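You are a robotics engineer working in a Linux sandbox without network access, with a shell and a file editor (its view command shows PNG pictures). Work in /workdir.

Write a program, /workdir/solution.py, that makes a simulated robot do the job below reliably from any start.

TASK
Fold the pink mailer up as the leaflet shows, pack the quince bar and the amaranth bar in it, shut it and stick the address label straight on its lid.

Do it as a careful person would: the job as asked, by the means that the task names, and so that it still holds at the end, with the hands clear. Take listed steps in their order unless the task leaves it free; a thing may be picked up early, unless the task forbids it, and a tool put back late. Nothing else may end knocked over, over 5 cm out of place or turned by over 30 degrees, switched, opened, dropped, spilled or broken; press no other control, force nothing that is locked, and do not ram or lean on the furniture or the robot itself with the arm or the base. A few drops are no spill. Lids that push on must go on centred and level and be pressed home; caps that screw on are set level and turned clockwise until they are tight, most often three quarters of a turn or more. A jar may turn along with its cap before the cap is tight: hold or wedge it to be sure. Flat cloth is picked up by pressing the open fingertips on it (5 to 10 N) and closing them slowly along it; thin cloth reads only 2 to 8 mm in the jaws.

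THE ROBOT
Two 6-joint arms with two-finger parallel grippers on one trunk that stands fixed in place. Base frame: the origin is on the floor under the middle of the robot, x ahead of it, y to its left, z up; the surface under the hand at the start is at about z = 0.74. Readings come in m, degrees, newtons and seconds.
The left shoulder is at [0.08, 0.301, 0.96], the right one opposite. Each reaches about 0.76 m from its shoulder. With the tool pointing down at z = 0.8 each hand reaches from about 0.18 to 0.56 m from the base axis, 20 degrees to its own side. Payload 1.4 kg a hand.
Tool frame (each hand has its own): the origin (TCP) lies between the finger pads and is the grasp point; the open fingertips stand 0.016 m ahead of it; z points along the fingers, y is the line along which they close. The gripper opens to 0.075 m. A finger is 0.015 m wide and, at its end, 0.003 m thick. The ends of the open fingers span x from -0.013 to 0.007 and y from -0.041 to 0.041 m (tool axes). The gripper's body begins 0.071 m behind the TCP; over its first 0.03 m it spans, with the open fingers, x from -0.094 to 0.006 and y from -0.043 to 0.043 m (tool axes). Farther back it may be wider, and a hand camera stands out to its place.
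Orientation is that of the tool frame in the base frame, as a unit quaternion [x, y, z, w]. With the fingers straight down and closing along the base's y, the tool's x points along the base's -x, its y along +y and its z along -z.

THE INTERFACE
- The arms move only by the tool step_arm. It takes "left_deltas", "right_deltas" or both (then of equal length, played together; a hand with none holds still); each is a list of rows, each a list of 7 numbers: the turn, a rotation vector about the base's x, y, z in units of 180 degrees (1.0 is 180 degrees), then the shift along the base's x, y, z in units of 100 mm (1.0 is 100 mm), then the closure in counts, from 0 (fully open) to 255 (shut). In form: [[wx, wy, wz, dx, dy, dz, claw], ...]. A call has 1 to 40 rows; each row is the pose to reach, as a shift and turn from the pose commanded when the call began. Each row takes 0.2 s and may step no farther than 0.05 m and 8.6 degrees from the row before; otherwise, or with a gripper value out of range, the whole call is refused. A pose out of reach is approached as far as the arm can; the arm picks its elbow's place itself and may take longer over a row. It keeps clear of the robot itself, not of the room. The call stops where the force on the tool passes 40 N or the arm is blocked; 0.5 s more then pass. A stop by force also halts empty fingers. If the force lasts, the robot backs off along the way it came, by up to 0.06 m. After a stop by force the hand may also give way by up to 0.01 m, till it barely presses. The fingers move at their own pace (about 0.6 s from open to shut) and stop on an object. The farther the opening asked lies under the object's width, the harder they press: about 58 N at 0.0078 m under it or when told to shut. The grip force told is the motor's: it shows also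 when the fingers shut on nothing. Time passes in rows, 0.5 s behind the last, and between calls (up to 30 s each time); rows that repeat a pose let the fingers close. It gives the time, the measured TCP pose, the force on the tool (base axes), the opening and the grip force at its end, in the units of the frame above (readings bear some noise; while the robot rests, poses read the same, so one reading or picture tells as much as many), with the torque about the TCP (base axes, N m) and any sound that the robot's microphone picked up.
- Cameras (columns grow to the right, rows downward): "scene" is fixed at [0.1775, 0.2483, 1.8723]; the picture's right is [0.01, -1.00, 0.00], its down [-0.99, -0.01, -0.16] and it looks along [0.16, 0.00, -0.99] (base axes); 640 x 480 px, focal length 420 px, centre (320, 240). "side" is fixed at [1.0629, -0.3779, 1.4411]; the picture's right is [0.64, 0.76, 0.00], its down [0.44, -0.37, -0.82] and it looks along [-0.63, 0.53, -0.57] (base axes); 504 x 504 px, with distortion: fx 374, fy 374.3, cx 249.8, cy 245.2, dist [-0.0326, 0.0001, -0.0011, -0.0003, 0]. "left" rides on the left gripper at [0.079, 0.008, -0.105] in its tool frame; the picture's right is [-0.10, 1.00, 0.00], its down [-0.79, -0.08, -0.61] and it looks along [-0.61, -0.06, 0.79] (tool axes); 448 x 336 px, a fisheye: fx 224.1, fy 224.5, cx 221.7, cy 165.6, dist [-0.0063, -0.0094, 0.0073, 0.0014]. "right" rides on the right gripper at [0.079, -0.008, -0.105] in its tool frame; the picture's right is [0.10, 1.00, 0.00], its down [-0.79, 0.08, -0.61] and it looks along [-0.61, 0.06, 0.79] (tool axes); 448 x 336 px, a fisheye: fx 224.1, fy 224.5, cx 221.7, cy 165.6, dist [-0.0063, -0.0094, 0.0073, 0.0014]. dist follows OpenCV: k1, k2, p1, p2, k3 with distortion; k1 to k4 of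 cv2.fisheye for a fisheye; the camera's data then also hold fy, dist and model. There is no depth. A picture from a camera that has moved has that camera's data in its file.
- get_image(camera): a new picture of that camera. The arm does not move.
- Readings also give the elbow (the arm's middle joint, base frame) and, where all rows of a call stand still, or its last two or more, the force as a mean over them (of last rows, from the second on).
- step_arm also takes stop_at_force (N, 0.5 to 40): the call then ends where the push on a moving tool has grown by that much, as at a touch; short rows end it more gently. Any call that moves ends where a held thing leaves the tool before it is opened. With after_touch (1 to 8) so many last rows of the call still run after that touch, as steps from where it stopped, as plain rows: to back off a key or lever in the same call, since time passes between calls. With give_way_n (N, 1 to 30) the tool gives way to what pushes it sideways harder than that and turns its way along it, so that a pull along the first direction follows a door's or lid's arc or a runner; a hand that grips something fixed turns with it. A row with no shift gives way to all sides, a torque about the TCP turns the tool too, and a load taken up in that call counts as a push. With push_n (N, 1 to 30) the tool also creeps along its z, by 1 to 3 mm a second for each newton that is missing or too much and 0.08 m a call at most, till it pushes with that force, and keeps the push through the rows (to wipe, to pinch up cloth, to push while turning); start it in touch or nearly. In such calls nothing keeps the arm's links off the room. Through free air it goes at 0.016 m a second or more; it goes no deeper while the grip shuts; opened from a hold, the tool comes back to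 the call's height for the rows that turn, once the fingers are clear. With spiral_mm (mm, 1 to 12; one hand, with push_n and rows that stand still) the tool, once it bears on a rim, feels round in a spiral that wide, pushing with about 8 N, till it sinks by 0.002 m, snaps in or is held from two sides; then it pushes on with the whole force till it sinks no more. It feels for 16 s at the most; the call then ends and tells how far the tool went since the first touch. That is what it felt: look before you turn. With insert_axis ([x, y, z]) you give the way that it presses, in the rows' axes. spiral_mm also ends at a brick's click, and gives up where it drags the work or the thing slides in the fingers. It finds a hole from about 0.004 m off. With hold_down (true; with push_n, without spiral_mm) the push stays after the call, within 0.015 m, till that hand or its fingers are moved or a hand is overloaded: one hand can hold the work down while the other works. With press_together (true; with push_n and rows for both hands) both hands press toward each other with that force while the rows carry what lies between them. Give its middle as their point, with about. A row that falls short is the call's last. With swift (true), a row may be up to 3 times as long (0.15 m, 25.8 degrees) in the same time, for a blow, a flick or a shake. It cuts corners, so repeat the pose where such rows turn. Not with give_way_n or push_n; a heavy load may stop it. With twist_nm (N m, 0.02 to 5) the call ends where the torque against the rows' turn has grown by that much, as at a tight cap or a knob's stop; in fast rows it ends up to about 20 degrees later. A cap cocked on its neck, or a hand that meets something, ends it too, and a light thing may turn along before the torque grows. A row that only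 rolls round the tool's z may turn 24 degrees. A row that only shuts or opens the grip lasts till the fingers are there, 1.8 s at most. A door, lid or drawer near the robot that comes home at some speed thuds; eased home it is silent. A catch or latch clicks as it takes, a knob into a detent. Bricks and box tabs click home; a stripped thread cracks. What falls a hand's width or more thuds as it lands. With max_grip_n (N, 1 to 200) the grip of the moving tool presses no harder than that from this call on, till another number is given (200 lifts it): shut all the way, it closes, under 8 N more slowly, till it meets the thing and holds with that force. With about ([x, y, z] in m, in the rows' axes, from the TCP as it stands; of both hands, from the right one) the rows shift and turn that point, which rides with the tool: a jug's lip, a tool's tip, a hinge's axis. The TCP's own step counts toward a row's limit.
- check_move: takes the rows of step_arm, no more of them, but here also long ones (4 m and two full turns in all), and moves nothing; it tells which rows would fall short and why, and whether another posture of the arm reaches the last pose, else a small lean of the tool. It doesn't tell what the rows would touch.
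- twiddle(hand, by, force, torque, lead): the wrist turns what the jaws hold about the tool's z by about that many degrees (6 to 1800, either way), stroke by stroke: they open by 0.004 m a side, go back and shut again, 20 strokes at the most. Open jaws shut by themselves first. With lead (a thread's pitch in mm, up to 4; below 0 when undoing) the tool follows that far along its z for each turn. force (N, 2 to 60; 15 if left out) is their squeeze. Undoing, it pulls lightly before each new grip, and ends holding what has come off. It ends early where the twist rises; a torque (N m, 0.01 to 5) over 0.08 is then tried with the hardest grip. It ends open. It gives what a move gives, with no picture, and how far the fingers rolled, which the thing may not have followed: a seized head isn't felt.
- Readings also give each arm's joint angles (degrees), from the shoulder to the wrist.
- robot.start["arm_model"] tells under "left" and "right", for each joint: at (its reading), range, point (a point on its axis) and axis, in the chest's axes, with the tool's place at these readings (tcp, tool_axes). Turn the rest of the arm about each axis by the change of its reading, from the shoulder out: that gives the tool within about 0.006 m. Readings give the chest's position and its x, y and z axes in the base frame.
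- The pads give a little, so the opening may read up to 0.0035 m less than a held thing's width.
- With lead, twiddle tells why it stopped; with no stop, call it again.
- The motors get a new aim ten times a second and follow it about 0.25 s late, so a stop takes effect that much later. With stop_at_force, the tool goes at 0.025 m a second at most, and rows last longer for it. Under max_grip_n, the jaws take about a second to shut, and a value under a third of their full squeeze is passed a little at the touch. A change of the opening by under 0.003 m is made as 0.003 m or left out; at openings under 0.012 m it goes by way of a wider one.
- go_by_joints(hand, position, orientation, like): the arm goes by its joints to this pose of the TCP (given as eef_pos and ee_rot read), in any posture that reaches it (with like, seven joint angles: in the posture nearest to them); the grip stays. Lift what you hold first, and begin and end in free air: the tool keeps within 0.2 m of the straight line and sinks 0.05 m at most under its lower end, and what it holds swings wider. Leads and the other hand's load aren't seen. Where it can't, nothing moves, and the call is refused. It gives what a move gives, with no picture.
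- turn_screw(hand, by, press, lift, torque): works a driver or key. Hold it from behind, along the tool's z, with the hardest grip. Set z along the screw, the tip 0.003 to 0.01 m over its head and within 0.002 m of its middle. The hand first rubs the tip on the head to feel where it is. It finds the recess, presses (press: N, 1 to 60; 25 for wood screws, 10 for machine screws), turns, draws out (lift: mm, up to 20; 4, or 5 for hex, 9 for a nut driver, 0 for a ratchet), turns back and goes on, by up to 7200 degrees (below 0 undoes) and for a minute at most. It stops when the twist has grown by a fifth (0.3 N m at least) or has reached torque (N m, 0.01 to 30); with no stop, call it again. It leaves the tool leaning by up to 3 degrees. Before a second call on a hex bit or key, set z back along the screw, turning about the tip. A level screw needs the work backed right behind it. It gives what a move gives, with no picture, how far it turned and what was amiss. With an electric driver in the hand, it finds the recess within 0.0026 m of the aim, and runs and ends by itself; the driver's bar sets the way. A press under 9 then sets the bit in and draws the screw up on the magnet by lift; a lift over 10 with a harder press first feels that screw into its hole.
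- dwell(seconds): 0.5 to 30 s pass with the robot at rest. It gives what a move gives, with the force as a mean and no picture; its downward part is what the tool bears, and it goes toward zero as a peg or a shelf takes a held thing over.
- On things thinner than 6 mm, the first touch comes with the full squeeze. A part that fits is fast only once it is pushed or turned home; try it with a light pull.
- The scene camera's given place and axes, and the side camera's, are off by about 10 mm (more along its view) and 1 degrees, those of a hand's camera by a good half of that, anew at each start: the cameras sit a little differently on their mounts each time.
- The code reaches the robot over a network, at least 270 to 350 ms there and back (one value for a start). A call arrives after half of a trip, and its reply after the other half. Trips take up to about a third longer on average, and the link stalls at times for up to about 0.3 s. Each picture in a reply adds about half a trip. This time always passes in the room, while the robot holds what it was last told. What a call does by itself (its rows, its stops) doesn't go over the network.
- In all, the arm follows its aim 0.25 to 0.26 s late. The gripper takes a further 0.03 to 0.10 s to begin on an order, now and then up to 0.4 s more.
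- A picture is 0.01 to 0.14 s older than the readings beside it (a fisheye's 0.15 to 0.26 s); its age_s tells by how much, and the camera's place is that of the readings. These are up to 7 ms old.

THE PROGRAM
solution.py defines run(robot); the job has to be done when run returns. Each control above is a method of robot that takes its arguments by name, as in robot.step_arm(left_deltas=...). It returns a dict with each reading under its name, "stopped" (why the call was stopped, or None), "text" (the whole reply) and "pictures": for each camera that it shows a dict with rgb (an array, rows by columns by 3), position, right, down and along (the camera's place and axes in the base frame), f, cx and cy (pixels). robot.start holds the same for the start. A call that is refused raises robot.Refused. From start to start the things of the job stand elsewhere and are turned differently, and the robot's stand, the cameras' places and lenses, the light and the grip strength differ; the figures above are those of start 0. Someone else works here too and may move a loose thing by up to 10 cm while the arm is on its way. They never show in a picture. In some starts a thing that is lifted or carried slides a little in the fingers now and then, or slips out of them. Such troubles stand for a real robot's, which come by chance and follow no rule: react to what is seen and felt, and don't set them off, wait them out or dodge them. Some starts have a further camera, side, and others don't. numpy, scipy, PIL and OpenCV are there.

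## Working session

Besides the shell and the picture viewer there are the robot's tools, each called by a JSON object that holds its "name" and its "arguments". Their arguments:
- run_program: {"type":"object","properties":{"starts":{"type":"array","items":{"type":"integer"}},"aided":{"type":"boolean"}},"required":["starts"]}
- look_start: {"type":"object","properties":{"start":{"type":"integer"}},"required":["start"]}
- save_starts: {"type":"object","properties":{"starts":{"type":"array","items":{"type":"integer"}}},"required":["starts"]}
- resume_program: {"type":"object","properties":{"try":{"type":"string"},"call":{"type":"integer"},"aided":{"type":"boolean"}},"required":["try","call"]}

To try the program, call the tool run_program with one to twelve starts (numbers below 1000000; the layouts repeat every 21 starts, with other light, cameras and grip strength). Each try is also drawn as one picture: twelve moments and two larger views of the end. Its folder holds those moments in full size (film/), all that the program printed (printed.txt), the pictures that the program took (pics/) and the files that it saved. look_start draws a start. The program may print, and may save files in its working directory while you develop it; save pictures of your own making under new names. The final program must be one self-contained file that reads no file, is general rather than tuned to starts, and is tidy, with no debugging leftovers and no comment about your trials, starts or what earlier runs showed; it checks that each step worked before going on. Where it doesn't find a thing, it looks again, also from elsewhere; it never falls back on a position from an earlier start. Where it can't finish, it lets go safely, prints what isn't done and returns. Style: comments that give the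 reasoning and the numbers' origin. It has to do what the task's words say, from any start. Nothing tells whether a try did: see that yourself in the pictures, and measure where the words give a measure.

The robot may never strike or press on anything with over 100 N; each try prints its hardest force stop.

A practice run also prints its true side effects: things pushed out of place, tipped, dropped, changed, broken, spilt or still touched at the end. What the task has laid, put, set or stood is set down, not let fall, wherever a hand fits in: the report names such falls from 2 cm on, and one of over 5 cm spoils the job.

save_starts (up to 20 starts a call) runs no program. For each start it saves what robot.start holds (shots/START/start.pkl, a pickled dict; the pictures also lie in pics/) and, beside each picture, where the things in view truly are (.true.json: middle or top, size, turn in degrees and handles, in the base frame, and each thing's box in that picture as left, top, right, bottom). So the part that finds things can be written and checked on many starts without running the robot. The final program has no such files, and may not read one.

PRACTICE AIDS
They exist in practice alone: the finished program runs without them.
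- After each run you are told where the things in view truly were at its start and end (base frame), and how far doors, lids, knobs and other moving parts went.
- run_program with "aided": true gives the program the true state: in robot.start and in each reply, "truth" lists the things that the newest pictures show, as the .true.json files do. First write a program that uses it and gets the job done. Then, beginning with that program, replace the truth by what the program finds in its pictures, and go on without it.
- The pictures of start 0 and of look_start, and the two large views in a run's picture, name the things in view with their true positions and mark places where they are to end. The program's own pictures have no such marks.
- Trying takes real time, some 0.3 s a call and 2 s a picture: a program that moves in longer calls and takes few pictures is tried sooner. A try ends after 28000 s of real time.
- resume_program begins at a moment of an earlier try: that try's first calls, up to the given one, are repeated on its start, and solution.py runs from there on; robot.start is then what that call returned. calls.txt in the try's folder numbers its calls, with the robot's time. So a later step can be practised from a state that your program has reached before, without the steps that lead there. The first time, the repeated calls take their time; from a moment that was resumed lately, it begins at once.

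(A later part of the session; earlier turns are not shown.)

```bash
cd /workdir && cat src/c_vision.py
```

```text
# ------------------------------------------------------------------------------------------ vision

BARS = {'quince bar': (20, 'red', 'cream'), 'amaranth bar': (18, 'tan', 'blue')}    # height, ends, band
FEEDER_TOP = TABLE + 0.075
Found = namedtuple('Found', 'x y yaw score')


class Picture:
    """A camera's picture with its lens, its pose and a mask for each colour that matters."""

    def __init__(self, data):
        self.lens = data
        axes = np.column_stack([data['right'], data['down'], data['along']])
        self.pose = self.told = np.array(data['position'], float), Rotation.from_matrix(axes).as_matrix()
        self.reading = self.basis = self.mount = None       # a hand camera's link to its arm
        self.rgb = cv2.GaussianBlur(data['rgb'].astype(np.float32), (0, 0), 0.7)
        # The table is the white balance: its green is scaled to one fixed colour in every picture.
        red, blue, _ = self.chroma()
        table = (red < -0.03) & (blue < -0.03)
        if table.sum() > 3000:
            self.rgb *= np.float32([72, 97, 72]) / np.median(self.rgb[table], axis=0)
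        red, blue, light = self.chroma()
        green = (red < -0.03) & (blue < -0.015)
        self.colour = {
            'green': green,
            'pink': (red > 0.045) & (red < 0.24) & (blue > -0.03) & (light > 170),
            'floor': (red > 0.1) & (blue < -0.035),
            'red': (red > 0.17) & (blue < -0.035),
            'tan': (red > 0.01) & (red < 0.16) & (blue < -0.085),
            'blue': (red < -0.02) & (blue > 0.012),
            'cream': (abs(red - 0.025) < 0.05) & (abs(blue + 0.045) < 0.045) & (light > 330),
            'white': (abs(red - 0.005) < 0.04) & (abs(blue + 0.02) < 0.04) & (light > 380),
            'dark': ~green & (abs(red) < 0.05) & (light < 300)}
        # The black gripper fills a hand camera's picture from row 130 down, and tells nothing.
        self.shown = np.ones(green.shape, np.float32)
        if data.get('model') == 'fisheye':
            self.shown[130:] = ~self.colour['dark'][130:]

    def chroma(self):
        light = self.rgb.sum(2) + 30
        return (self.rgb[..., 0] - self.rgb[..., 1]) / light, (self.rgb[..., 2] - self.rgb[..., 1]) / light, light

    def any_of(self, *colours):
        return np.any([self.colour[name] for name in colours], axis=0).astype(np.float32) * self.shown

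    def only(self, *colours):
        """Evidence for a thing of these colours: 1 where they show, -1 where anything else does."""
        return 2 * self.any_of(*colours) - self.shown

    def project(self, points, pose=None):
        place, axes = pose or self.pose
        x, y, z = np.moveaxis((points - place) @ axes, -1, 0)
        if self.lens.get('model') == 'fisheye':
            radius = np.hypot(x, y) + 1e-12
            angle = np.arctan2(radius, z)
            scale = angle * np.polyval([*self.lens['dist'][::-1], 1], np.minimum(angle, 1.4) ** 2) / radius
        else:
            scale = 1 / np.maximum(z, 1e-3)
        return np.stack([self.lens['f'] * x * scale + self.lens['cx'],
                         self.lens.get('fy', self.lens['f']) * y * scale + self.lens['cy']], -1)

    def on_plane(self, image, plane, cells, step):
        """The image as it lies on the plane z = 0 of a pose, `cells` steps to each side of its origin."""
        line = np.arange(-cells, cells + 1) * step
        points = plane[0] + line[None, :, None] * plane[1][:, 0] + line[:, None, None] * plane[1][:, 1]
        pixels = self.project(points).astype(np.float32)
        return cv2.remap(image, pixels[..., 0], pixels[..., 1], cv2.INTER_LINEAR)

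    def match(self, layers, plane, reach, yaws, step):
        """Slides and turns a thing over a plane to where it covers the most evidence.

        Each layer is an evidence image and the polygons of the thing that should cover it. Gives the
        shift and turn in the plane, and the mean evidence there.
        """
        eye = compose(inverse(plane), self.pose)[0]

        def shadow(points, yaw):
            points = points @ rotation(Z * yaw).T
            return (eye + (points - eye) * (eye[2] / np.maximum(eye[2] - points[:, 2:], 0.02)))[:, :2] / step

        corners = np.concatenate([polygon for _, polygons in layers for polygon in polygons])
        half = int(max(abs(shadow(corners, yaw)).max() for yaw in yaws)) + 2
        slack = round(reach / step)
        views = [self.on_plane(image, plane, half + slack, step) for image, _ in layers]
        best = Found(0, 0, 0, -np.inf)
        for yaw in yaws:
            means = []
            for view, (_, polygons) in zip(views, layers):
                mask = np.zeros((2 * half + 1,) * 2, np.uint8)
                for polygon in polygons:
                    outline = np.round((shadow(polygon, yaw) + half) * 8).astype(np.int32)
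                    cv2.fillPoly(mask, [outline if len(outline) > 8 else cv2.convexHull(outline)], 1, shift=3)
                means.append(cv2.matchTemplate(view, np.float32(mask / mask.sum()), cv2.TM_CCORR))
            # The worst layer counts most, so that a wide patch of one colour does not pass for the thing.
            _, score, _, (column, row) = cv2.minMaxLoc(0.6 * np.mean(means, 0) + 0.4 * np.min(means, 0))
            if score > best.score:
                best = Found((column - slack) * step, (row - slack) * step, yaw, score)
        return best

    def find(self, layers, height, near, reach, turn, step=0.003):
        """A level thing within `reach` and `turn` of near = (x, y, yaw): first coarsely, then finely."""
        x, y, yaw = near[:3]
        for reach, yaws, step in ((reach, span(-turn, turn, 5), step), (3 * step, span(-5, 5, 0.7), step / 3)):
            found = self.match(layers, standing(x, y, 0, height), reach, yaw + yaws, step)
            x, y, yaw = x + found.x, y + found.y, found.yaw
        return Found(x, y, wrap(yaw), found.score)

    def find_table(self):
        """The table's corners in mm: the rectangle round the wide green patches, which leaves out its legs."""
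        view = np.uint8(self.on_plane(self.any_of('green'), standing(0.5, 0, 0), 200, 0.004) > 0.5)
        view = cv2.morphologyEx(view, cv2.MORPH_OPEN, np.ones((15, 15), np.uint8))
        if not view.any():
            raise Trouble('the table is not in view')
        return np.float32(cv2.boxPoints(cv2.minAreaRect(cv2.findNonZero(view))) * 4 + (-300, -800))

    def mind_table(self, corners):
        """Card in the shade is as brown as the floor; but in front of the table, no floor can show."""
        rim = np.concatenate([np.linspace(a, b, 40) for a, b in zip(corners, np.roll(corners, -1, 0))]) / 1000
        pixels = self.project(np.c_[rim, np.full(len(rim), TABLE)])
        table = cv2.fillPoly(np.zeros(self.shown.shape, np.uint8), [np.int32(pixels)], 1) > 0
        red, blue, light = self.chroma()
        self.colour['pink'] |= table & (red > 0.045) & (blue > -0.06) & (light > 110)
        self.colour['floor'] &= ~self.colour['pink']

    def find_mailer(self, state, reach, turn):
        polygons = [polygon - Z * TABLE for polygon in faces({**state, 'x': 0, 'y': 0, 'yaw': 0})]
        evidence = self.any_of('pink') - self.any_of('green', 'floor')
        return self.find([(evidence, polygons)], TABLE, [state[key] for key in PLACE], reach, turn, 0.006)

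    def find_bar(self, name, near, reach, floor=0):
        """A bar (85 x 46 mm with a 54 mm paper band) that lies `floor` mm over the table."""
        height, ends, band = BARS[name]
        layers = [(self.shown - 2 * self.any_of('green', 'pink'), [block((-42.5, 42.5), (-23, 23), (-height, 0))]),
                  (self.only(ends), [block((s * 28, s * 42), (-22, 22)) for s in (-1, 1)]),
                  (self.any_of(band) * 1.3 - self.any_of(ends, 'green', 'pink'), [block((-26, 26), (-22, 22))])]
        return self.find(layers, TABLE + (floor + height) / 1000, (*near[:2], 0), reach, 90)

    def find_label(self, near, reach, turn):
        """The label (80 x 56 mm) on its black feeder; its yaw points from its free end into the feeder."""
        feeder = [block((-8, 100), (s * 32, s * 56)) for s in (-1, 1)] + [block((44, 100), (-32, 32))]
        layers = [(self.only('white', 'cream'), [block((-40, 40), (-28, 28))]), (self.only('dark'), feeder)]
        return self.find(layers, FEEDER_TOP, near, reach, turn)

    def find_stuck_label(self, near):
        """The label on the lid, by the pink that shows round it."""
        around = [block((-40, 40), (s * 31, s * 40)) for s in (-1, 1)]
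        layers = [(self.only('white', 'cream'), [block((-40, 40), (-28, 28))]), (self.only('pink'), around)]
        return self.find(layers, TABLE + LID_TOP / 1000, near, 0.04, 45)

    def cover(self, state, pose=None):
        """The mask of the mailer as this picture would show it, at twice the picture's size."""
        mask = np.zeros(np.multiply(self.shown.shape, 2), np.uint8)
        for polygon in faces(state):
            pixels = np.clip(self.project(polygon, pose), -2000, 2000) * 2 + 0.5
            cv2.fillPoly(mask, [np.round(pixels * 8).astype(np.int32)], 1, shift=3)
        return mask

    def misfit(self, state):
        """The area where picture and state disagree, as a share of the pink area that they agree on."""
        mask = self.cover(state)[::2, ::2]
        around = cv2.dilate(mask, np.ones((51, 51), np.uint8)) - mask
        pink = self.any_of('pink')
        return ((self.any_of('green', 'floor') * mask).sum() + (pink * around).sum()) / ((pink * mask).sum() + 1)

    def outline(self, state, pose):
        """The points of the panels' rims that have the table behind them, with their pixels and normals."""
        mask = self.cover(state, pose)
        size = np.array(self.shown.shape[::-1])
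        parts = []
        for name, (origin, axes) in panel_poses(state).items():
            def pixels_of(local):
                return self.project(local @ axes.T + origin, pose)

            points, directions = RIMS[name]
            pixels = pixels_of(points)
            normals = (pixels_of(points + directions * 1e-3) - pixels)[:, ::-1] * (1, -1)
            normals /= np.linalg.norm(normals, axis=1, keepdims=True) + 1e-9
            outward = pixels_of(points + np.cross(directions, Z) * 1e-3) - pixels
            normals *= np.sign((outward * normals).sum(1))[:, None]
            # Of the card's two faces, the one that shows farther out makes the outline.
            face = np.sign(((pixels_of(points + Z * 1e-3) - pixels) * normals).sum(1))
            points = points + face[:, None] * Z * CARD / 2000
            pixels = pixels_of(points)
            free = np.all((pixels > 3) & (pixels < size - 4), axis=1)
            for distance in (1.5, 4):
                column, row = np.clip(np.round((pixels + normals * distance) * 2 + 0.5), 0, 2 * size - 1).T
                free &= mask[row.astype(int), column.astype(int)] == 0
            parts.append((np.full(free.sum(), name), points[free], pixels[free], normals[free]))
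        return [np.concatenate(column) for column in zip(*parts)]

    def edges(self, state, pose, reach):
        """Pairs the outline with the nearest pink edges, within `reach` pixels along its normals.

        Gives a function that tells, for another state and camera pose, how far each pair lies apart.
        """
        names, points, pixels, normals = self.outline(state, pose)
        if not len(names):
            raise Trouble('the mailer is out of view')
        steps = np.arange(-reach - 5, reach + 5.01, 0.5)
        lines = (pixels[:, None] + steps[None, :, None] * normals[:, None]).astype(np.float32)
        pink, bare, rgb = (cv2.remap(image, lines[..., 0], lines[..., 1], cv2.INTER_LINEAR)
                           for image in (self.any_of('pink'), self.any_of('green', 'floor'), self.rgb))
        pink, bare, k = pink > 0.5, bare > 0.5, np.arange(10, len(steps) - 10)
        edge = pink[:, k - 4] & pink[:, k] & ~pink[:, k + 1] & ~pink[:, k + 5] & (bare[:, k + 4] | bare[:, k + 6])
        nearest, seen = k[np.where(edge, abs(steps[k]), np.inf).argmin(1)], edge.any(1)
        # Within 3 pixels of that change, the share of the inner colour gives the edge to a fraction.
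        window = rgb[np.arange(len(lines))[:, None], nearest[:, None] + np.arange(-6, 7)]
        window = window - window[:, -1:]
        share = (window * window[:, :1]).sum(2) / ((window[:, :1] ** 2).sum(2) + 1e-6)
        targets = pixels + normals * (steps[nearest] - 3.25 + np.clip(share, 0, 1).sum(1) / 2)[:, None]
        names, points, targets, normals = names[seen], points[seen], targets[seen], normals[seen]
        groups = {name: names == name for name in set(names)}

        def distances(state, pose):
            poses, world = panel_poses(state), np.empty_like(points)
            for name, rows in groups.items():
                world[rows] = points[rows] @ poses[name][1].T + poses[name][0]
            return ((self.project(world, pose) - targets) * normals).sum(1)

        return distances


def fit_mailer(pictures, state, free, reaches=(12, 8, 5, 3, 3)):
    """Fits the entries `free` of a state to the outline in these pictures, by ever nearer edges."""
    units = np.array([1e-3 if key in ('x', 'y') else 1 for key in free])
    x = first = np.array([state.get(key, 0) for key in free]) / units

    def state_at(x):
        return {**state, **dict(zip(free, x * units))}

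    for reach in reaches:
        fits = [(picture.edges(state_at(x), picture.pose, reach), picture.pose) for picture in pictures]
        # The pull toward the first guess is weak; it holds only what the pictures do not show.
        x, _ = least_squares(lambda x: np.concatenate(
            [distances(state_at(x), pose) for distances, pose in fits] + [(x - first) * reach / 150]), x, reach / 6, 2)
    return state_at(x)


def fit_camera(picture, state):
    """The camera's pose by the flat blank's outline, and its covariance; None without a clear fit."""
    x, doubt = np.zeros(6), np.array([15, 15, 15, 4, 4, 4])
    for reach in (18, 12, 8, 5, 3, 3):
        distances = picture.edges(state, nudged(picture.pose, x), reach)
        x, information = least_squares(
            lambda x: np.r_[distances(state, nudged(picture.pose, x)), x / doubt * reach / 6], x, reach / 6, 2)
    misfit = abs(distances(state, nudged(picture.pose, x)))
    if len(misfit) < 50 or np.median(misfit) > 0.7:
        return None
    return nudged(picture.pose, x), np.linalg.inv(information) * 0.8 ** 2


def find_fingertips(pictures, guesses):
    """The pixel of each open finger's end: the top of what stays dark in all of a hand's pictures."""
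    brightest = np.max([picture.lens['rgb'].max(2) for picture in pictures], 0).astype(np.float32)
    found = []
    for left, top in guesses.astype(int) - 22:
        window = cv2.resize(brightest[top:top + 60, left:left + 45], None, fx=4, fy=4)
        dark = window < (np.percentile(window, 4) + np.median(window[:120])) / 2
        _, patches, sizes, _ = cv2.connectedComponentsWithStats(dark.astype(np.uint8))
        finger = 1 + np.argmax(sizes[1:, cv2.CC_STAT_AREA])
        row = sizes[finger, cv2.CC_STAT_TOP]
        columns = np.nonzero(patches[row + 8] == finger)[0]
        found.append((left + (columns.mean() + 0.5) / 4 - 0.5, top + row / 4 - 0.5))
    return np.array(found)
```

```bash
cd /workdir && cat src/d_arms.py
```

```text
# ------------------------------------------------------------------------------------- calibration

# An arm's errors: six joint offsets (degrees), the sag of joints 2 to 5 (degrees per N m), the shift of
# its shoulder (mm) and, last, the nudge of its camera on the mount. The doubts follow the stated few
# degrees and millimetres.
USUAL_ERRORS = np.r_[0, 0, -1, 0, 0, 0, 0, 0.3, 0.2, 0.2, np.zeros(9)]
ARM_DOUBT = np.r_[0.7, 0.9, 1.6, 2, 1.5, 2.8, 0.05, 0.08, 0.3, 0.3, 9, 5, 6, 6, 6, 7, 0.6, 0.6, 0.6]
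SCENE_DOUBT = np.array([12, 12, 18, 1, 1, 1])
OPEN_TIPS = block((6,), (-39, 39))          # the open fingers' corners on the camera's side
View = namedtuple('View', 'camera picture stand on_blank weight')


def error_basis(hand, pose):
    """How each joint offset, each sag and the shoulder's shift nudge the fingertips at this pose."""
    lines, points, (tip, axes) = links(hand, joints(hand, *pose))
    jacobian = np.vstack([np.cross(lines, tip - points).T * np.radians(1000), lines.T])
    # Rough masses (kg) and centres of the links beyond each joint; the fitted sags take up the scale.
    masses = [(1.47, (points[1] + points[2]) / 2), (0.98, (points[2] + points[3]) / 2),
              (0.47, (points[3] + points[4]) / 2), (0.4, points[4] + 0.02 * axes[:, 2]),
              (0.7, points[4] + 0.085 * axes[:, 2])]
    torques = [lines[k] @ sum(np.cross(centre - points[k], -9.81 * mass * Z) for mass, centre in masses[k - 1:])
               for k in range(1, 5)]
    return np.hstack([jacobian, jacobian[:, 1:5] * torques, np.eye(6, 3)])


class Calibration:
    """The errors of both arms and all three cameras, fitted to pictures of the flat blank."""

    def __init__(self):
        self.errors = {LEFT: USUAL_ERRORS, RIGHT: USUAL_ERRORS, 'scene': np.zeros(6)}
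        self.views = []
        self.stands = []                    # the places (mm, mm, degrees) where the blank was viewed

    def true(self, hand, reading):
        return nudged(reading, error_basis(hand, reading) @ self.errors[hand][:-6])

    def reading(self, hand, pose):
        reading = pose
        for _ in range(2):
            reading = nudged(reading, apart(pose, self.true(hand, reading)))
        return reading

    @staticmethod
    def camera_pose(picture, errors):
        if picture.basis is None:
            return nudged(picture.told, errors)
        return compose(nudged(picture.reading, picture.basis @ errors[:-6]), nudged(picture.mount, errors[-6:]))

    def view(self, camera, picture, state):
        """Where this picture was taken from, as seen from the blank; None if it doesn't show that."""
        found = picture.find_mailer(state, 0.15, 15)
        state = dict(zip(PLACE, found))
        fit = fit_camera(picture, state) if found.score > 0.15 else None
        if fit is None:
            return None
        pose, covariance = fit
        if camera in HANDS:                 # friction in the joints leaves this much unexplained
            covariance = covariance + np.diag([1.2, 1.2, 1.2, 0.18, 0.18, 0.18]) ** 2
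        return View(camera, picture, len(self.stands), compose(inverse(box_pose(state)), pose),
                    np.linalg.cholesky(np.linalg.inv(covariance)).T)

    def add(self, views, state):
        """Fits all errors anew, with these views of the blank at one more stand; gives its place."""
        self.views += views
        self.stands.append([state['x'] * 1000, state['y'] * 1000, state['yaw']])
        # The fingertips in the hand's own pictures tie its camera to the point that does the work.
        tips = {}
        for hand in HANDS:
            pictures = [view.picture for view in self.views if view.camera == hand]
            tips[hand] = pictures[0], find_fingertips(pictures, pictures[0].project(OPEN_TIPS, pictures[0].mount))

        def unpack(x):
            *errors, stands = np.split(x, np.cumsum([len(errors) for errors in self.errors.values()]))
            return dict(zip(self.errors, errors)), stands.reshape(-1, 3)

        def residuals(x):
            errors, stands = unpack(x)
            blanks = [standing(x / 1000, y / 1000, yaw) for x, y, yaw in stands]
            parts = [view.weight @ apart(self.camera_pose(view.picture, errors[view.camera]),
                                         compose(blanks[view.stand], view.on_blank)) for view in self.views]
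            for hand, (picture, pixels) in tips.items():
                parts += [(picture.project(OPEN_TIPS, nudged(picture.mount, errors[hand][-6:])) - pixels).ravel(),
                          (errors[hand] - USUAL_ERRORS) / ARM_DOUBT]
            return np.concatenate(parts + [errors['scene'] / SCENE_DOUBT])

        x = np.concatenate([*self.errors.values(), *self.stands])
        self.errors, stands = unpack(least_squares(residuals, x, 2.5, 4)[0])
        self.stands = list(stands)
        return dict(zip(PLACE, stands[-1] / (1000, 1000, 1)))


# ------------------------------------------------------------------------------------------ motion

# A waypoint: the fingertips' true place, the tool's axes, the jaws' gap (mm) and the force (N) that
# the fingertips are to exert there. What is left out stays as it was.
Aim = namedtuple('Aim', 'tip axes gap push', defaults=(None,) * 4)
STILL, RELAX, SHUT = Aim(), Aim(push=ZERO), Aim(gap=0)
OPEN = 75


class Arms:
    """Moves the fingertips to true places, with a force where one is asked for."""

    def __init__(self, robot):
        self.robot = robot
        self.reply = robot.start
        self.calibration = Calibration()
        self.heard = ''
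        self.sent, self.aim = {}, {}
        for hand in HANDS:
            self.take_up(hand, min(self.width(hand), OPEN))

    def width(self, hand):
        return self.reply[f'{hand}_width'] * 1000

    def reading(self, hand):
        axes = Rotation.from_quat(self.reply[f'{hand}_ee_rot']).as_matrix()
        return self.reply[f'{hand}_eef_pos'] + axes @ TIP, axes

    def tip(self, hand):
        return self.calibration.true(hand, self.reading(hand))[0]

    def take_up(self, hand, gap):
        """Goes on from where the hand is: after a stop, the robot's command is its measured pose."""
        self.sent[hand] = self.reading(hand)
        self.aim[hand] = Aim(*self.calibration.true(hand, self.sent[hand]), gap, ZERO)

    def picture(self, camera):
        picture = Picture(self.robot.get_image(camera=camera)['pictures'][camera])
        if camera in HANDS:
            picture.reading = self.reading(camera)
            picture.basis = error_basis(camera, picture.reading)
            picture.mount = compose(inverse(picture.reading), picture.told)
        picture.pose = self.calibration.camera_pose(picture, self.calibration.errors[camera])
        return picture

    def wait(self, seconds):
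        self.reply = self.robot.dwell(seconds=seconds)

    def reachable(self, hand, tip, axes, spare=10):
        # The limits hold for the pose as it is commanded; the first test only saves time.
        return (in_range(hand, tip, axes, spare - 6)
                and in_range(hand, *self.calibration.reading(hand, (tip, axes)), spare))

    def leaning(self, hand, tip, axes, spare=8):
        """These axes with no more lean than the arm needs at that place; None if no lean will do."""
        return next((axes for axes in leans(hand, tip, axes, 36) if self.reachable(hand, tip, axes, spare)), None)

    def command(self, hand, aim):
        """The pose to command: the joints are springs, so a force is asked for by aiming beyond."""
        tip, axes = self.calibration.reading(hand, aim[:2])
        if aim.push.any():
            angles = joints(hand, tip, axes)
            lines, points, _ = links(hand, angles)
            tip, axes = links(hand, angles + np.degrees(np.cross(lines, tip - points) @ aim.push / STIFFNESS))[2]
        # At the end of the arm's reach, a few degrees of lean do less harm than falling short.
        return tip, next((axes for axes in leans(hand, tip, axes, 12) if in_range(hand, tip, axes, 1)), axes)

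    def rows(self, hand, aims, speed):
        """Cuts the way through these waypoints into rows of 0.2 s; gives them and the last waypoint."""
        def between(a, b, count):
            turn = rotation_vector(b[1] @ a[1].T)
            return [(a[0] + (b[0] - a[0]) * t, rotation(turn * t) @ a[1], t) for t in np.arange(1, count + 1) / count]

        def tcp(pose):
            return pose[0] - pose[1] @ TIP, pose[1]

        last, sent, rows = self.aim[hand], tcp(self.sent[hand]), []
        for aim in aims:
            aim = Aim(*(old if new is None else new for old, new in zip(last, aim)))
            shift, turn = np.linalg.norm(apart(aim, last).reshape(2, 3), axis=1)
            count = max(shift / (speed * 200), turn / 8, abs(aim.gap - last.gap) / 18.8,
                        np.linalg.norm(aim.push - last.push) / 3, 1)
            for tip, axes, t in between(last, aim, int(np.ceil(count - 1e-6))):
                pose = tcp(self.command(hand, Aim(tip, axes, push=last.push + (aim.push - last.push) * t)))
                claw = round(255 * (1 - np.clip(last.gap + (aim.gap - last.gap) * t, 0, OPEN) / OPEN))
                # A row may step 50 mm and 8.6 degrees at the most.
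                pieces = int((np.linalg.norm(apart(pose, sent).reshape(2, 3), axis=1) / (49, 8.5)).max()) + 1
                rows += [(place, axes, claw) for place, axes, _ in between(sent, pose, pieces)]
                sent = pose
            last = aim
        return rows, last

    def move(self, paths, speed=0.1, **options):
        """Moves each hand in `paths` through its waypoints; the one with the shorter way waits at its end."""
        plans = {hand: self.rows(hand, aims, speed) for hand, aims in paths.items()}
        count = max(len(rows) for rows, _ in plans.values())
        for first in range(0, count, 40):
            deltas, ends = {}, {}
            for hand, (rows, _) in plans.items():
                rows = (rows + rows[-1:] * count)[first:min(first + 40, count)]
                tip, axes = self.sent[hand]
                deltas[f'{hand}_deltas'] = [
                    [*(rotation_vector(row[1] @ axes.T) / 180).tolist(),
                     *((row[0] - tip + axes @ TIP) * 10).tolist(), int(row[2])] for row in rows]
                ends[hand] = rows[-1][0] + rows[-1][1] @ TIP, rows[-1][1]
            try:
                self.reply = self.robot.step_arm(**deltas, **options)
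            except self.robot.Refused as refusal:
                for hand in paths:
                    self.aim[hand] = Aim(*self.calibration.true(hand, self.sent[hand]), self.aim[hand].gap, ZERO)
                raise Trouble(f'a move was refused: {refusal}')
            self.heard += str(self.reply.get('heard', ''))
            self.sent.update(ends)
            if self.reply['stopped'] or 'out of reach' in self.reply['text']:
                for hand in HANDS if self.reply['stopped'] else paths:
                    self.take_up(hand, self.width(hand) if hand in paths else self.aim[hand].gap)
                raise Trouble(self.reply['stopped'] or 'a pose was out of reach')
        self.aim.update({hand: last for hand, (_, last) in plans.items()})

    def go(self, hand, *aims, **options):
        self.move({hand: aims}, **options)

    def shifted(self, hand, by, **changes):
        return Aim(self.aim[hand].tip + by, **changes)

    def raised(self, hand, aim, by):
        """An aim shifted by this vector, where the wrist may need more lean."""
        axes = self.leaning(hand, aim.tip + by, aim.axes, 5)
        return Aim(aim.tip + by, aim.axes if axes is None else axes, aim.gap)

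    def swing(self, hand, aim):
        """Waypoints to an aim along which all joints turn evenly, never under the straight line."""
        start = self.aim[hand]
        first, last = joints(hand, *start[:2]), joints(hand, *aim[:2])
        count = int((np.linalg.norm(apart(aim, start).reshape(2, 3), axis=1) / (35, 6.5)).max()) + 1
        way = []
        for t in np.arange(1, count) / count:
            tip, axes = links(hand, first + (last - first) * t)[2]
            tip[2] = max(tip[2], start.tip[2] + (aim.tip[2] - start.tip[2]) * t)
            way.append(Aim(tip, axes, aim.gap))
        return way + [aim]

    def park(self, *hands):
        """Swings the hands out to their sides, where they hide nothing from the scene camera."""
        paths = {}
        for hand in hands or HANDS:
            out = -60 * SIGN[hand]
            tip = shoulder(hand) + 0.285 * toward(out) - 0.01 * Z
            if np.linalg.norm(self.aim[hand].tip - tip) > 0.005:
                paths[hand] = self.swing(hand, Aim(tip, lean(out, 5, out + 180)))
        if paths:
            self.move(paths, speed=0.24)

    def settle(self, hand):
        """After a row that fell short, the robot's command is not known; going by joints sets it anew."""
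        tip, axes = self.sent[hand]
        try:
            self.reply = self.robot.go_by_joints(hand=hand, position=(tip - axes @ TIP).tolist(),
                                                 orientation=Rotation.from_matrix(axes).as_quat().tolist())
        except self.robot.Refused as refusal:
            raise Trouble(f'a move was refused: {refusal}')
```

```bash
cd /workdir && cat src/e_job.py
```

```text
# ----------------------------------------------------------------------------------------- the job

# The mailer's stations (x, y, yaw). At each, the hands reach the flaps in hand from both sides within
# their joints' ranges, and stay off the robot's chest and the label feeder on the right.
FOR_WALLS = (0.385, 0.08, 0)
FOR_SIDES = (0.385, 0.105, -90)
FOR_PACKING = (0.41, 0.08, -38)
FOR_LID = (0.4, 0.07, -81)

# The blank turns about the middle of its smallest enclosing circle (radius 245 mm). It is slid by two
# fingertips that press on it, at spots well inside its outline.
HUB = np.array([0, 0.045, 0])
SPOTS = np.vstack([block(span(-66, 66, 23), span(-92, 200, 23)), block((-140, -115, 115, 140), (-30, 0, 30))])

# Left of y = 0.385 the bars are clear of the turning blank and of the hands that fold it. Their places
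# there begin at both ends of the reach, so that the first bar leaves room for the second.
ASIDE = 0.385
BAR_PLACES = [(x / 100, y) for x in (53, 40, 54, 38, 51, 42, 36, 34, 32, 49, 44, 46) for y in (0.47, 0.45, 0.43, 0.5)]
LID_TOP = 71.5


class Bench(Arms):
    """Finds the things, and keeps track of the mailer."""

    def __init__(self, robot):
        super().__init__(robot)
        self.box = {}
        self.table = self.label = None

    def at(self, x, y, z=0):
        """A point of the mailer's frame (mm, z from the table) in the base frame."""
        origin, axes = box_pose(self.box)
        return origin + axes @ (x, y, z) / 1000

    def on_box(self, point):
        origin, axes = box_pose(self.box)
        return (point - origin) @ axes * 1000

    def along(self, x, y, z=0):
        return box_pose(self.box)[1] @ (x, y, z)

    def to(self, x, y, z, axes=None, gap=None, push=None):
        return Aim(self.at(x, y, z), axes, gap, push)

    def tilted(self, azimuth, tilt, camera, side=1):
        """lean() in the mailer's frame; side = -1 gives the mirror image."""
        if side < 0:
            azimuth, camera = 180 - azimuth, 180 - camera
        return lean(self.box['yaw'] + azimuth, tilt, self.box['yaw'] + camera)

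    def inside_table(self, point):
        return cv2.pointPolygonTest(self.table, (point[0] * 1000, point[1] * 1000), True) / 1000

    def off_feeder(self, tip, axes):
        """Whether a hand at this pose keeps 15 mm from the label and its feeder (144 x 120 mm in all)."""
        origin, turn = standing(*self.label[:3])
        x, y, z = ((np.vstack([BULK, ZERO]) @ axes.T + tip - origin) @ turn).T
        return not np.any((abs(x - 0.032) < 0.087) & (abs(y) < 0.075) & (z < FEEDER_TOP - TABLE + 0.015))

    def on_table(self, station):
        """The station, moved out if need be: the front wall, 52 mm off its middle, gets pressed down."""
        edge = 0.5 - self.inside_table((0.5, station[1]))
        return max(station[0], edge + 0.062), *station[1:]

    def place(self):
        return np.array([self.box[key] for key in PLACE])

    def off_station(self, station):
        x, y, yaw = self.place() - station
        return np.hypot(x, y) > 0.012 or abs(wrap(yaw)) > 5

    def search(self, what, find, least, hands):
        """Looks for a thing with the scene camera, and then with the hands from several places."""
        self.park()
        found = find(self.picture('scene'))
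        for hand, turn in itertools.product(hands, (0, -35, 35)):
            if found.score > least:
                break
            # From 0.26 m up, the fisheye sees all that this hand can reach; the lid stands 0.23 m high.
            axes = lean(turn, 15, turn + 180)
            self.go(hand, *self.swing(hand, Aim(shoulder(hand) + 0.33 * toward(turn) + 0.04 * Z, axes)), speed=0.2)
            found = find(self.picture(hand))
            self.park()
        if found.score <= least:
            raise Trouble(f'{what} is not to be found')
        return found

    def look(self, guesses=None, cameras=('scene',)):
        """Fits the mailer's place anew, and the folds in `guesses`, each from the best of its angles.

        Gives the pictures.
        """
        guesses = guesses or {}
        pictures = [self.picture(camera) for camera in cameras]
        for picture in pictures:
            picture.mind_table(self.table)

        def misfit(state):
            return np.mean([picture.misfit(state) for picture in pictures])

        def fit(state):
            states = ({**state, 'base': 0, **dict(zip(guesses, angles))}
                      for angles in itertools.product(*guesses.values()))
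            state = min(states, key=misfit)
            # A fold that the outline hardly shows can run astray; the guess then stands.
            fitted, placed = (fit_mailer(pictures, state, free) for free in (PLACE + tuple(guesses), PLACE))
            return fitted if misfit(fitted) < misfit(placed) + 0.005 else placed

        state = fit(fit(self.box))          # the second round picks its guesses at the right place
        if misfit(state) > 0.1:             # it has been pushed, or someone has moved it
            found = pictures[0].find_mailer(self.box, 0.15, 45)
            state = min(state, fit({**self.box, **dict(zip(PLACE, found))}), key=misfit)
        self.box = state
        return pictures

    def look_again(self):
        """With the hands at the mailer, makes sure that nobody has moved it while they came."""
        before = self.place()
        self.look()
        if self.off_station(before):
            raise Trouble('the mailer has been moved')
        self.box.update(zip(PLACE, before))

    def view_poses(self, hand, count, seed):
        """Varied poses, like those of the work, from which this hand's camera sees the blank's middle."""
        random, poses = np.random.default_rng(seed), []
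        for _ in range(4000):
            middle = self.at(*random.uniform((-50, -10), (50, 90)))
            out = heading(hand, middle)
            roll = np.linspace(-90, 90, count)[len(poses)]
            axes = lean(out + random.uniform(-100, 100), random.uniform(5, 48), out + 180 + roll)
            # The fingertips then lie in the picture's middle, and the blank's middle 20 degrees above.
            sight = axes @ (-0.31, 0, 0.95)
            tip = middle - sight * random.uniform(0.24, 0.3) + axes @ (-0.078, 0, 0.121)
            if sight[2] < -0.65 and tip[2] > FEEDER_TOP + 0.035 and tip[0] < 0.55 and self.reachable(hand, tip, axes):
                poses.append(Aim(tip, axes, OPEN))
                if len(poses) == count:
                    break
        return poses

    def calibrate(self, count):
        """Adds `count` views of the flat blank from each hand to the calibration."""
        self.park()
        before = self.picture('scene')
        views = [self.calibration.view('scene', before, self.box)]
        for hand in HANDS:
            for aim in self.view_poses(hand, count, len(self.calibration.views)):
                self.go(hand, *self.swing(hand, aim), STILL, speed=0.2)
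                views.append(self.calibration.view(hand, self.picture(hand), self.box))
            self.go(hand, self.shifted(hand, 0.03 * Z), speed=0.2)
            self.park()
        views = [view for view in views if view]
        if any(sum(view.camera == hand for view in views) < 3 for hand in HANDS):
            raise Trouble('the hands do not see the blank clearly')
        after = self.picture('scene')
        first, last = (picture.find_mailer(self.box, 0.15, 15) for picture in (before, after))
        if np.hypot(first.x - last.x, first.y - last.y) > 0.005 or abs(wrap(first.yaw - last.yaw)) > 1.5:
            raise Trouble('the blank was moved while the hands were viewing it')
        self.box = self.calibration.add(views, self.box)
        after.pose = self.calibration.camera_pose(after, self.calibration.errors['scene'])
        self.table = after.find_table()

    def back_off(self):
        """From wherever a step broke off: lets go, draws the fingers straight back and parks."""
        paths = {hand: [RELAX, Aim(gap=min(self.width(hand) + 12, OPEN)), STILL] for hand in HANDS}
        self.move(paths, max_grip_n=200)
        for hand in HANDS:
            way = [self.aim[hand]]
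            while way[-1].tip[2] < TABLE + 0.14:
                way.append(self.raised(hand, way[-1], 0.008 * Z - 0.008 * way[-1].axes[:, 2] * (len(way) < 6)))
            outward = -0.1 * SIGN[hand] * Y * (SIGN[hand] * way[-1].tip[1] > -0.25)
            self.go(hand, *way, self.raised(hand, way[-1], outward))
        self.park()
        for hand in HANDS:
            self.settle(hand)


class Job(Bench):
    """The steps. Each begins with the hands parked and a fresh look, so that it can be tried again."""

    def __init__(self, robot):
        super().__init__(robot)
        self.packed = []
        self.held_label = None              # once the right hand has the label: the side its camera is on

    def attempt(self, name, step, tries=4):
        """Runs a step, backing off and starting it over after any trouble; tells whether it got done."""
        for _ in range(tries):
            try:
                step()
                return True
            except Trouble as trouble:
                print(f'Trouble while trying to {name}: {trouble}')
            for _ in range(3):
                try:
                    self.back_off()
                    break
                except Trouble as trouble:
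                    print(f'Trouble while backing off: {trouble}')
        return False

    # ------------------------------------------------------------------------------- getting ready

    def survey(self):
        found = self.search('the blank', lambda picture: picture.find_mailer(
            {'x': 0.45, 'y': 0, 'yaw': 0}, 0.35, 180), 0.5, HANDS)
        self.box = dict(zip(PLACE, found))
        self.calibrate(5)
        self.find_label()

    def find_label(self):
        self.label = self.search(
            'the label', lambda picture: picture.find_label((0.45, -0.3, 0), 0.35, 180), 0.78, [RIGHT])

    def find_bar(self, name):
        return self.search(f'the {name}', lambda picture: picture.find_bar(name, (0.45, 0.25), 0.45), 0.5, [LEFT])

    def bar_grip(self, bar, for_packing):
        """Tool axes that take a bar across its width, as upright as the reach allows, or None.

        Only a lean of 12 degrees along the bar fits between the mailer's walls.
        """
        tip = np.array([bar.x, bar.y, TABLE + 0.006])
        leans = [(0, 12)] if for_packing else itertools.product((0, 7, -7), (12, 22, 0, 32, -12, 42, -22))
        ends = sorted((bar.yaw, bar.yaw + 180), key=lambda end: abs(wrap(end - heading(LEFT, tip))))
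        for (across, tilt), end in itertools.product(leans, ends):
            axes = rotation(toward(end) * across) @ lean(end, tilt, end + 180)
            if all(self.reachable(LEFT, tip + Z * up, axes, 6) for up in (0, 0.08)):
                return axes
        return None

    def rake_in(self, bar):
        """Draws a bar that lies beyond the grip's reach 8 cm nearer, with the shut fingers behind it."""
        out = heading(LEFT, np.array(bar[:2]))
        behind = np.array([bar.x, bar.y, TABLE + 0.01]) + 0.062 * toward(out)
        axes = next((axes for axes in (lean(out, tilt, out + 180) for tilt in range(20, 60, 5))
                     if self.reachable(LEFT, behind + 0.04 * Z, axes, 3)), None)
        if axes is None:
            raise Trouble('a bar lies out of reach')
        self.go(LEFT, *self.swing(LEFT, Aim(behind + 0.04 * Z, axes, 0)), speed=0.2)
        self.go(LEFT, Aim(behind), Aim(behind - 0.11 * toward(out)), Aim(behind - 0.09 * toward(out) + 0.08 * Z),
                speed=0.06)

    def take_bar(self, name, bar, for_packing):
        """Grips a bar; gives the bar's yaw as the hand's camera saw it just before."""
        for _ in range(4):
            axes = self.bar_grip(bar, for_packing)
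            if axes is None:
                raise Trouble(f'the {name} lies where the hand cannot take it')
            tip = np.array([bar.x, bar.y, TABLE + 0.006])
            self.go(LEFT, *self.swing(LEFT, Aim(tip + 0.08 * Z, axes, OPEN)), STILL, speed=0.2)
            seen = self.picture(LEFT).find_bar(name, bar, 0.14)
            if seen.score < 0.4:
                raise Trouble(f'the {name} is no longer where it was')
            turn = wrap(2 * (seen.yaw - bar.yaw)) / 2
            settled = np.hypot(seen.x - bar.x, seen.y - bar.y) < 0.015 and abs(turn) < 6
            bar = seen
            if settled:
                break
        tip = np.array([bar.x, bar.y, TABLE + max(0.006, lowest(axes, OPEN) + 0.003)])
        self.go(LEFT, Aim(tip + 0.03 * Z, rotation(Z * turn) @ axes), Aim(tip), speed=0.07)
        self.go(LEFT, SHUT, STILL, STILL, STILL, max_grip_n=18)
        if not 41 < self.width(LEFT) < 50:
            raise Trouble(f'the jaws have not closed on the {name}')
        return bar

    def free_place(self, bar, held, others):
        """Where the hand that holds this bar at the aim `held` can lay it aside, and take it again."""
        for yaw, (x, y), end in itertools.product((0, 20, -20), BAR_PLACES, (0, 180)):
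            there = Aim(np.array([x, y, held.tip[2]]), rotation(Z * (yaw + end - bar.yaw)) @ held.axes)
            roll = joints(LEFT, *there[:2])[5] - joints(LEFT, *held[:2])[5]
            if (self.inside_table((x, y)) > 0.028 and abs(roll) < 130 and self.reachable(LEFT, *there[:2], 6)
                    and all(np.hypot(x - other.x, y - other.y) > 0.108 for other in others)
                    and self.lies_aside(Found(x + 0.01, y - 0.015, yaw, 1), ASIDE)):
                return there
        raise Trouble('there is no free place for a bar')

    def lies_aside(self, bar, limit):
        nearest = bar.y - np.abs(cos_sin(bar.yaw)) @ (0.023, 0.043)
        return nearest > limit and self.bar_grip(bar, True) is not None

    def set_aside(self, name, limit=ASIDE):
        """Leaves a bar left of y = limit, and so that it can be taken for packing."""
        for _ in range(5):
            bar = self.find_bar(name)
            if self.lies_aside(bar, limit):
                return bar
            if self.bar_grip(bar, False) is None:
                self.rake_in(bar)
                continue
            others = [self.find_bar(other) for other in BARS if other != name and other not in self.packed]
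            bar = self.take_bar(name, bar, False)
            place, axes = self.free_place(bar, self.aim[LEFT], others)[:2]
            # 32 mm clears the other bar, and is no height to fall from.
            self.go(LEFT, self.shifted(LEFT, 0.032 * Z), speed=0.06)
            self.go(LEFT, *self.swing(LEFT, Aim(place + 0.032 * Z, axes)), Aim(place + 0.008 * Z), speed=0.12)
            self.go(LEFT, Aim(place), Aim(gap=66), STILL, Aim(place + 0.08 * Z), speed=0.06, max_grip_n=200)
        raise Trouble(f'the {name} does not stay where it is put')

    def clear_table(self):
        for name in sorted(BARS, key=lambda name: -self.find_bar(name).y):
            self.set_aside(name)

    @cache
    def poking(self, hand, x, y):
        """The most upright tool axes for fingertips on the table at this place, or None."""
        point = np.array([x, y, TABLE])
        # The camera may have to dodge the feeder or the chest.
        for roll in (0, 25, -25, 50, -50) if self.inside_table(point) > 0.022 else ():
            axes = self.leaning(hand, point + 0.02 * Z, lean(0, 0, heading(hand, point) + 180 + roll))
            if axes is not None and axes[2, 2] < -0.91 and self.off_feeder(point, axes):
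                return axes
        return None

    def blank_way(self, station):
        """The blank's places on its way: it turns only near the station, clear of feeder, bars and robot."""
        first = np.array([*self.at(*HUB * 1000)[:2], self.box['yaw']])
        turn = wrap(station[2] - first[2])
        last = np.array([*compose(standing(*station), (HUB, np.eye(3)))[0][:2], first[2] + turn])
        corners = [first, last + (0.015, -0.01, -turn), last + (0.015, -0.01, 0), last]
        if abs(turn) < 15:
            del corners[1:3]
        hubs = [hub for a, b in zip(corners, corners[1:])
                for hub in np.linspace(a, b, int(max(abs(b - a) / (0.012, 0.012, 4))) + 2)[1:]]
        return [(*(hub[:2] - (rotation(Z * hub[2]) @ HUB)[:2]), hub[2]) for hub in [first, *hubs]]

    def plan_stroke(self, way):
        """Each hand's aims on the blank, from the pair of spots that gets farthest along the way."""
        tips = np.array([SPOTS @ axes.T + origin for origin, axes in (standing(*place) for place in way)])
        cells = np.round(tips[..., :2] / 0.02) * 0.02
        axes = {hand: [[self.poking(hand, *cell) for cell in row] for row in cells] for hand in HANDS}
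        left, right = (np.array([[0 if a is None else -a[2, 2] for a in row] for row in axes[hand]]) for hand in HANDS)
        upright = left[:, :, None] * right[:, None, :]
        # Side by side, the hands need 0.19 m. Of equal pairs, the wider and more upright one is best.
        width = tips[:, :, None, 1] - tips[:, None, :, 1]
        possible = np.cumprod((upright > 0) & (width > 0.19), axis=0)
        pair = np.unravel_index((possible * (upright + 0.3 * np.minimum(width, 0.26))).sum(0).argmax(), width.shape[1:])
        count = possible[:, pair[0], pair[1]].sum()
        if count < 2:
            raise Trouble('the hands cannot reach the blank')
        return {hand: [Aim(tips[k, spot] + Z * (CARD / 1000 + lowest(axes[hand][k][spot])), axes[hand][k][spot], 0)
                       for k in range(count)] for hand, spot in zip(HANDS, pair)}

    def bring_blank(self):
        """Slides and turns the flat blank to its first station, and calibrates there more finely."""
        station = self.on_table(FOR_WALLS)
        for _ in range(10):
            self.look()
            if not self.off_station(station):
                return self.calibrate(8)
            way = self.blank_way(station)
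            aims = self.plan_stroke(way)
            self.move({hand: self.swing(hand, self.raised(hand, first, 0.1 * Z)) + [Aim(first.tip + 0.01 * Z, first.axes)]
                       for hand, (first, *_) in aims.items()}, speed=0.2)
            self.look_again()
            self.move({hand: [aims[hand][0], Aim(push=-10 * Z), STILL] for hand in HANDS}, speed=0.015)
            strokes = {}
            for hand, stroke in aims.items():
                # The stroke keeps the height at which the card was felt. The card lags some 20 mm behind.
                felt, last = Z * (self.tip(hand) - stroke[0].tip), stroke[-1]
                onward = (last.tip - stroke[-5:][0].tip) * (1, 1, 0)
                onward *= 0.019 / max(np.linalg.norm(onward), 0.012)
                strokes[hand] = [Aim(aim.tip + felt, aim.axes, push=-6 * Z) for aim in stroke] + [
                    Aim(last.tip + felt + onward), RELAX, Aim(last.tip + felt + onward + 0.006 * Z)]
            self.move(strokes, speed=0.065)
            self.move({hand: [self.raised(hand, self.aim[hand], 0.1 * Z)] for hand in HANDS}, speed=0.15)
            self.park()
            self.box.update(zip(PLACE, way[len(aims[LEFT]) - 1]))
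        raise Trouble('the blank does not come to its station')
```

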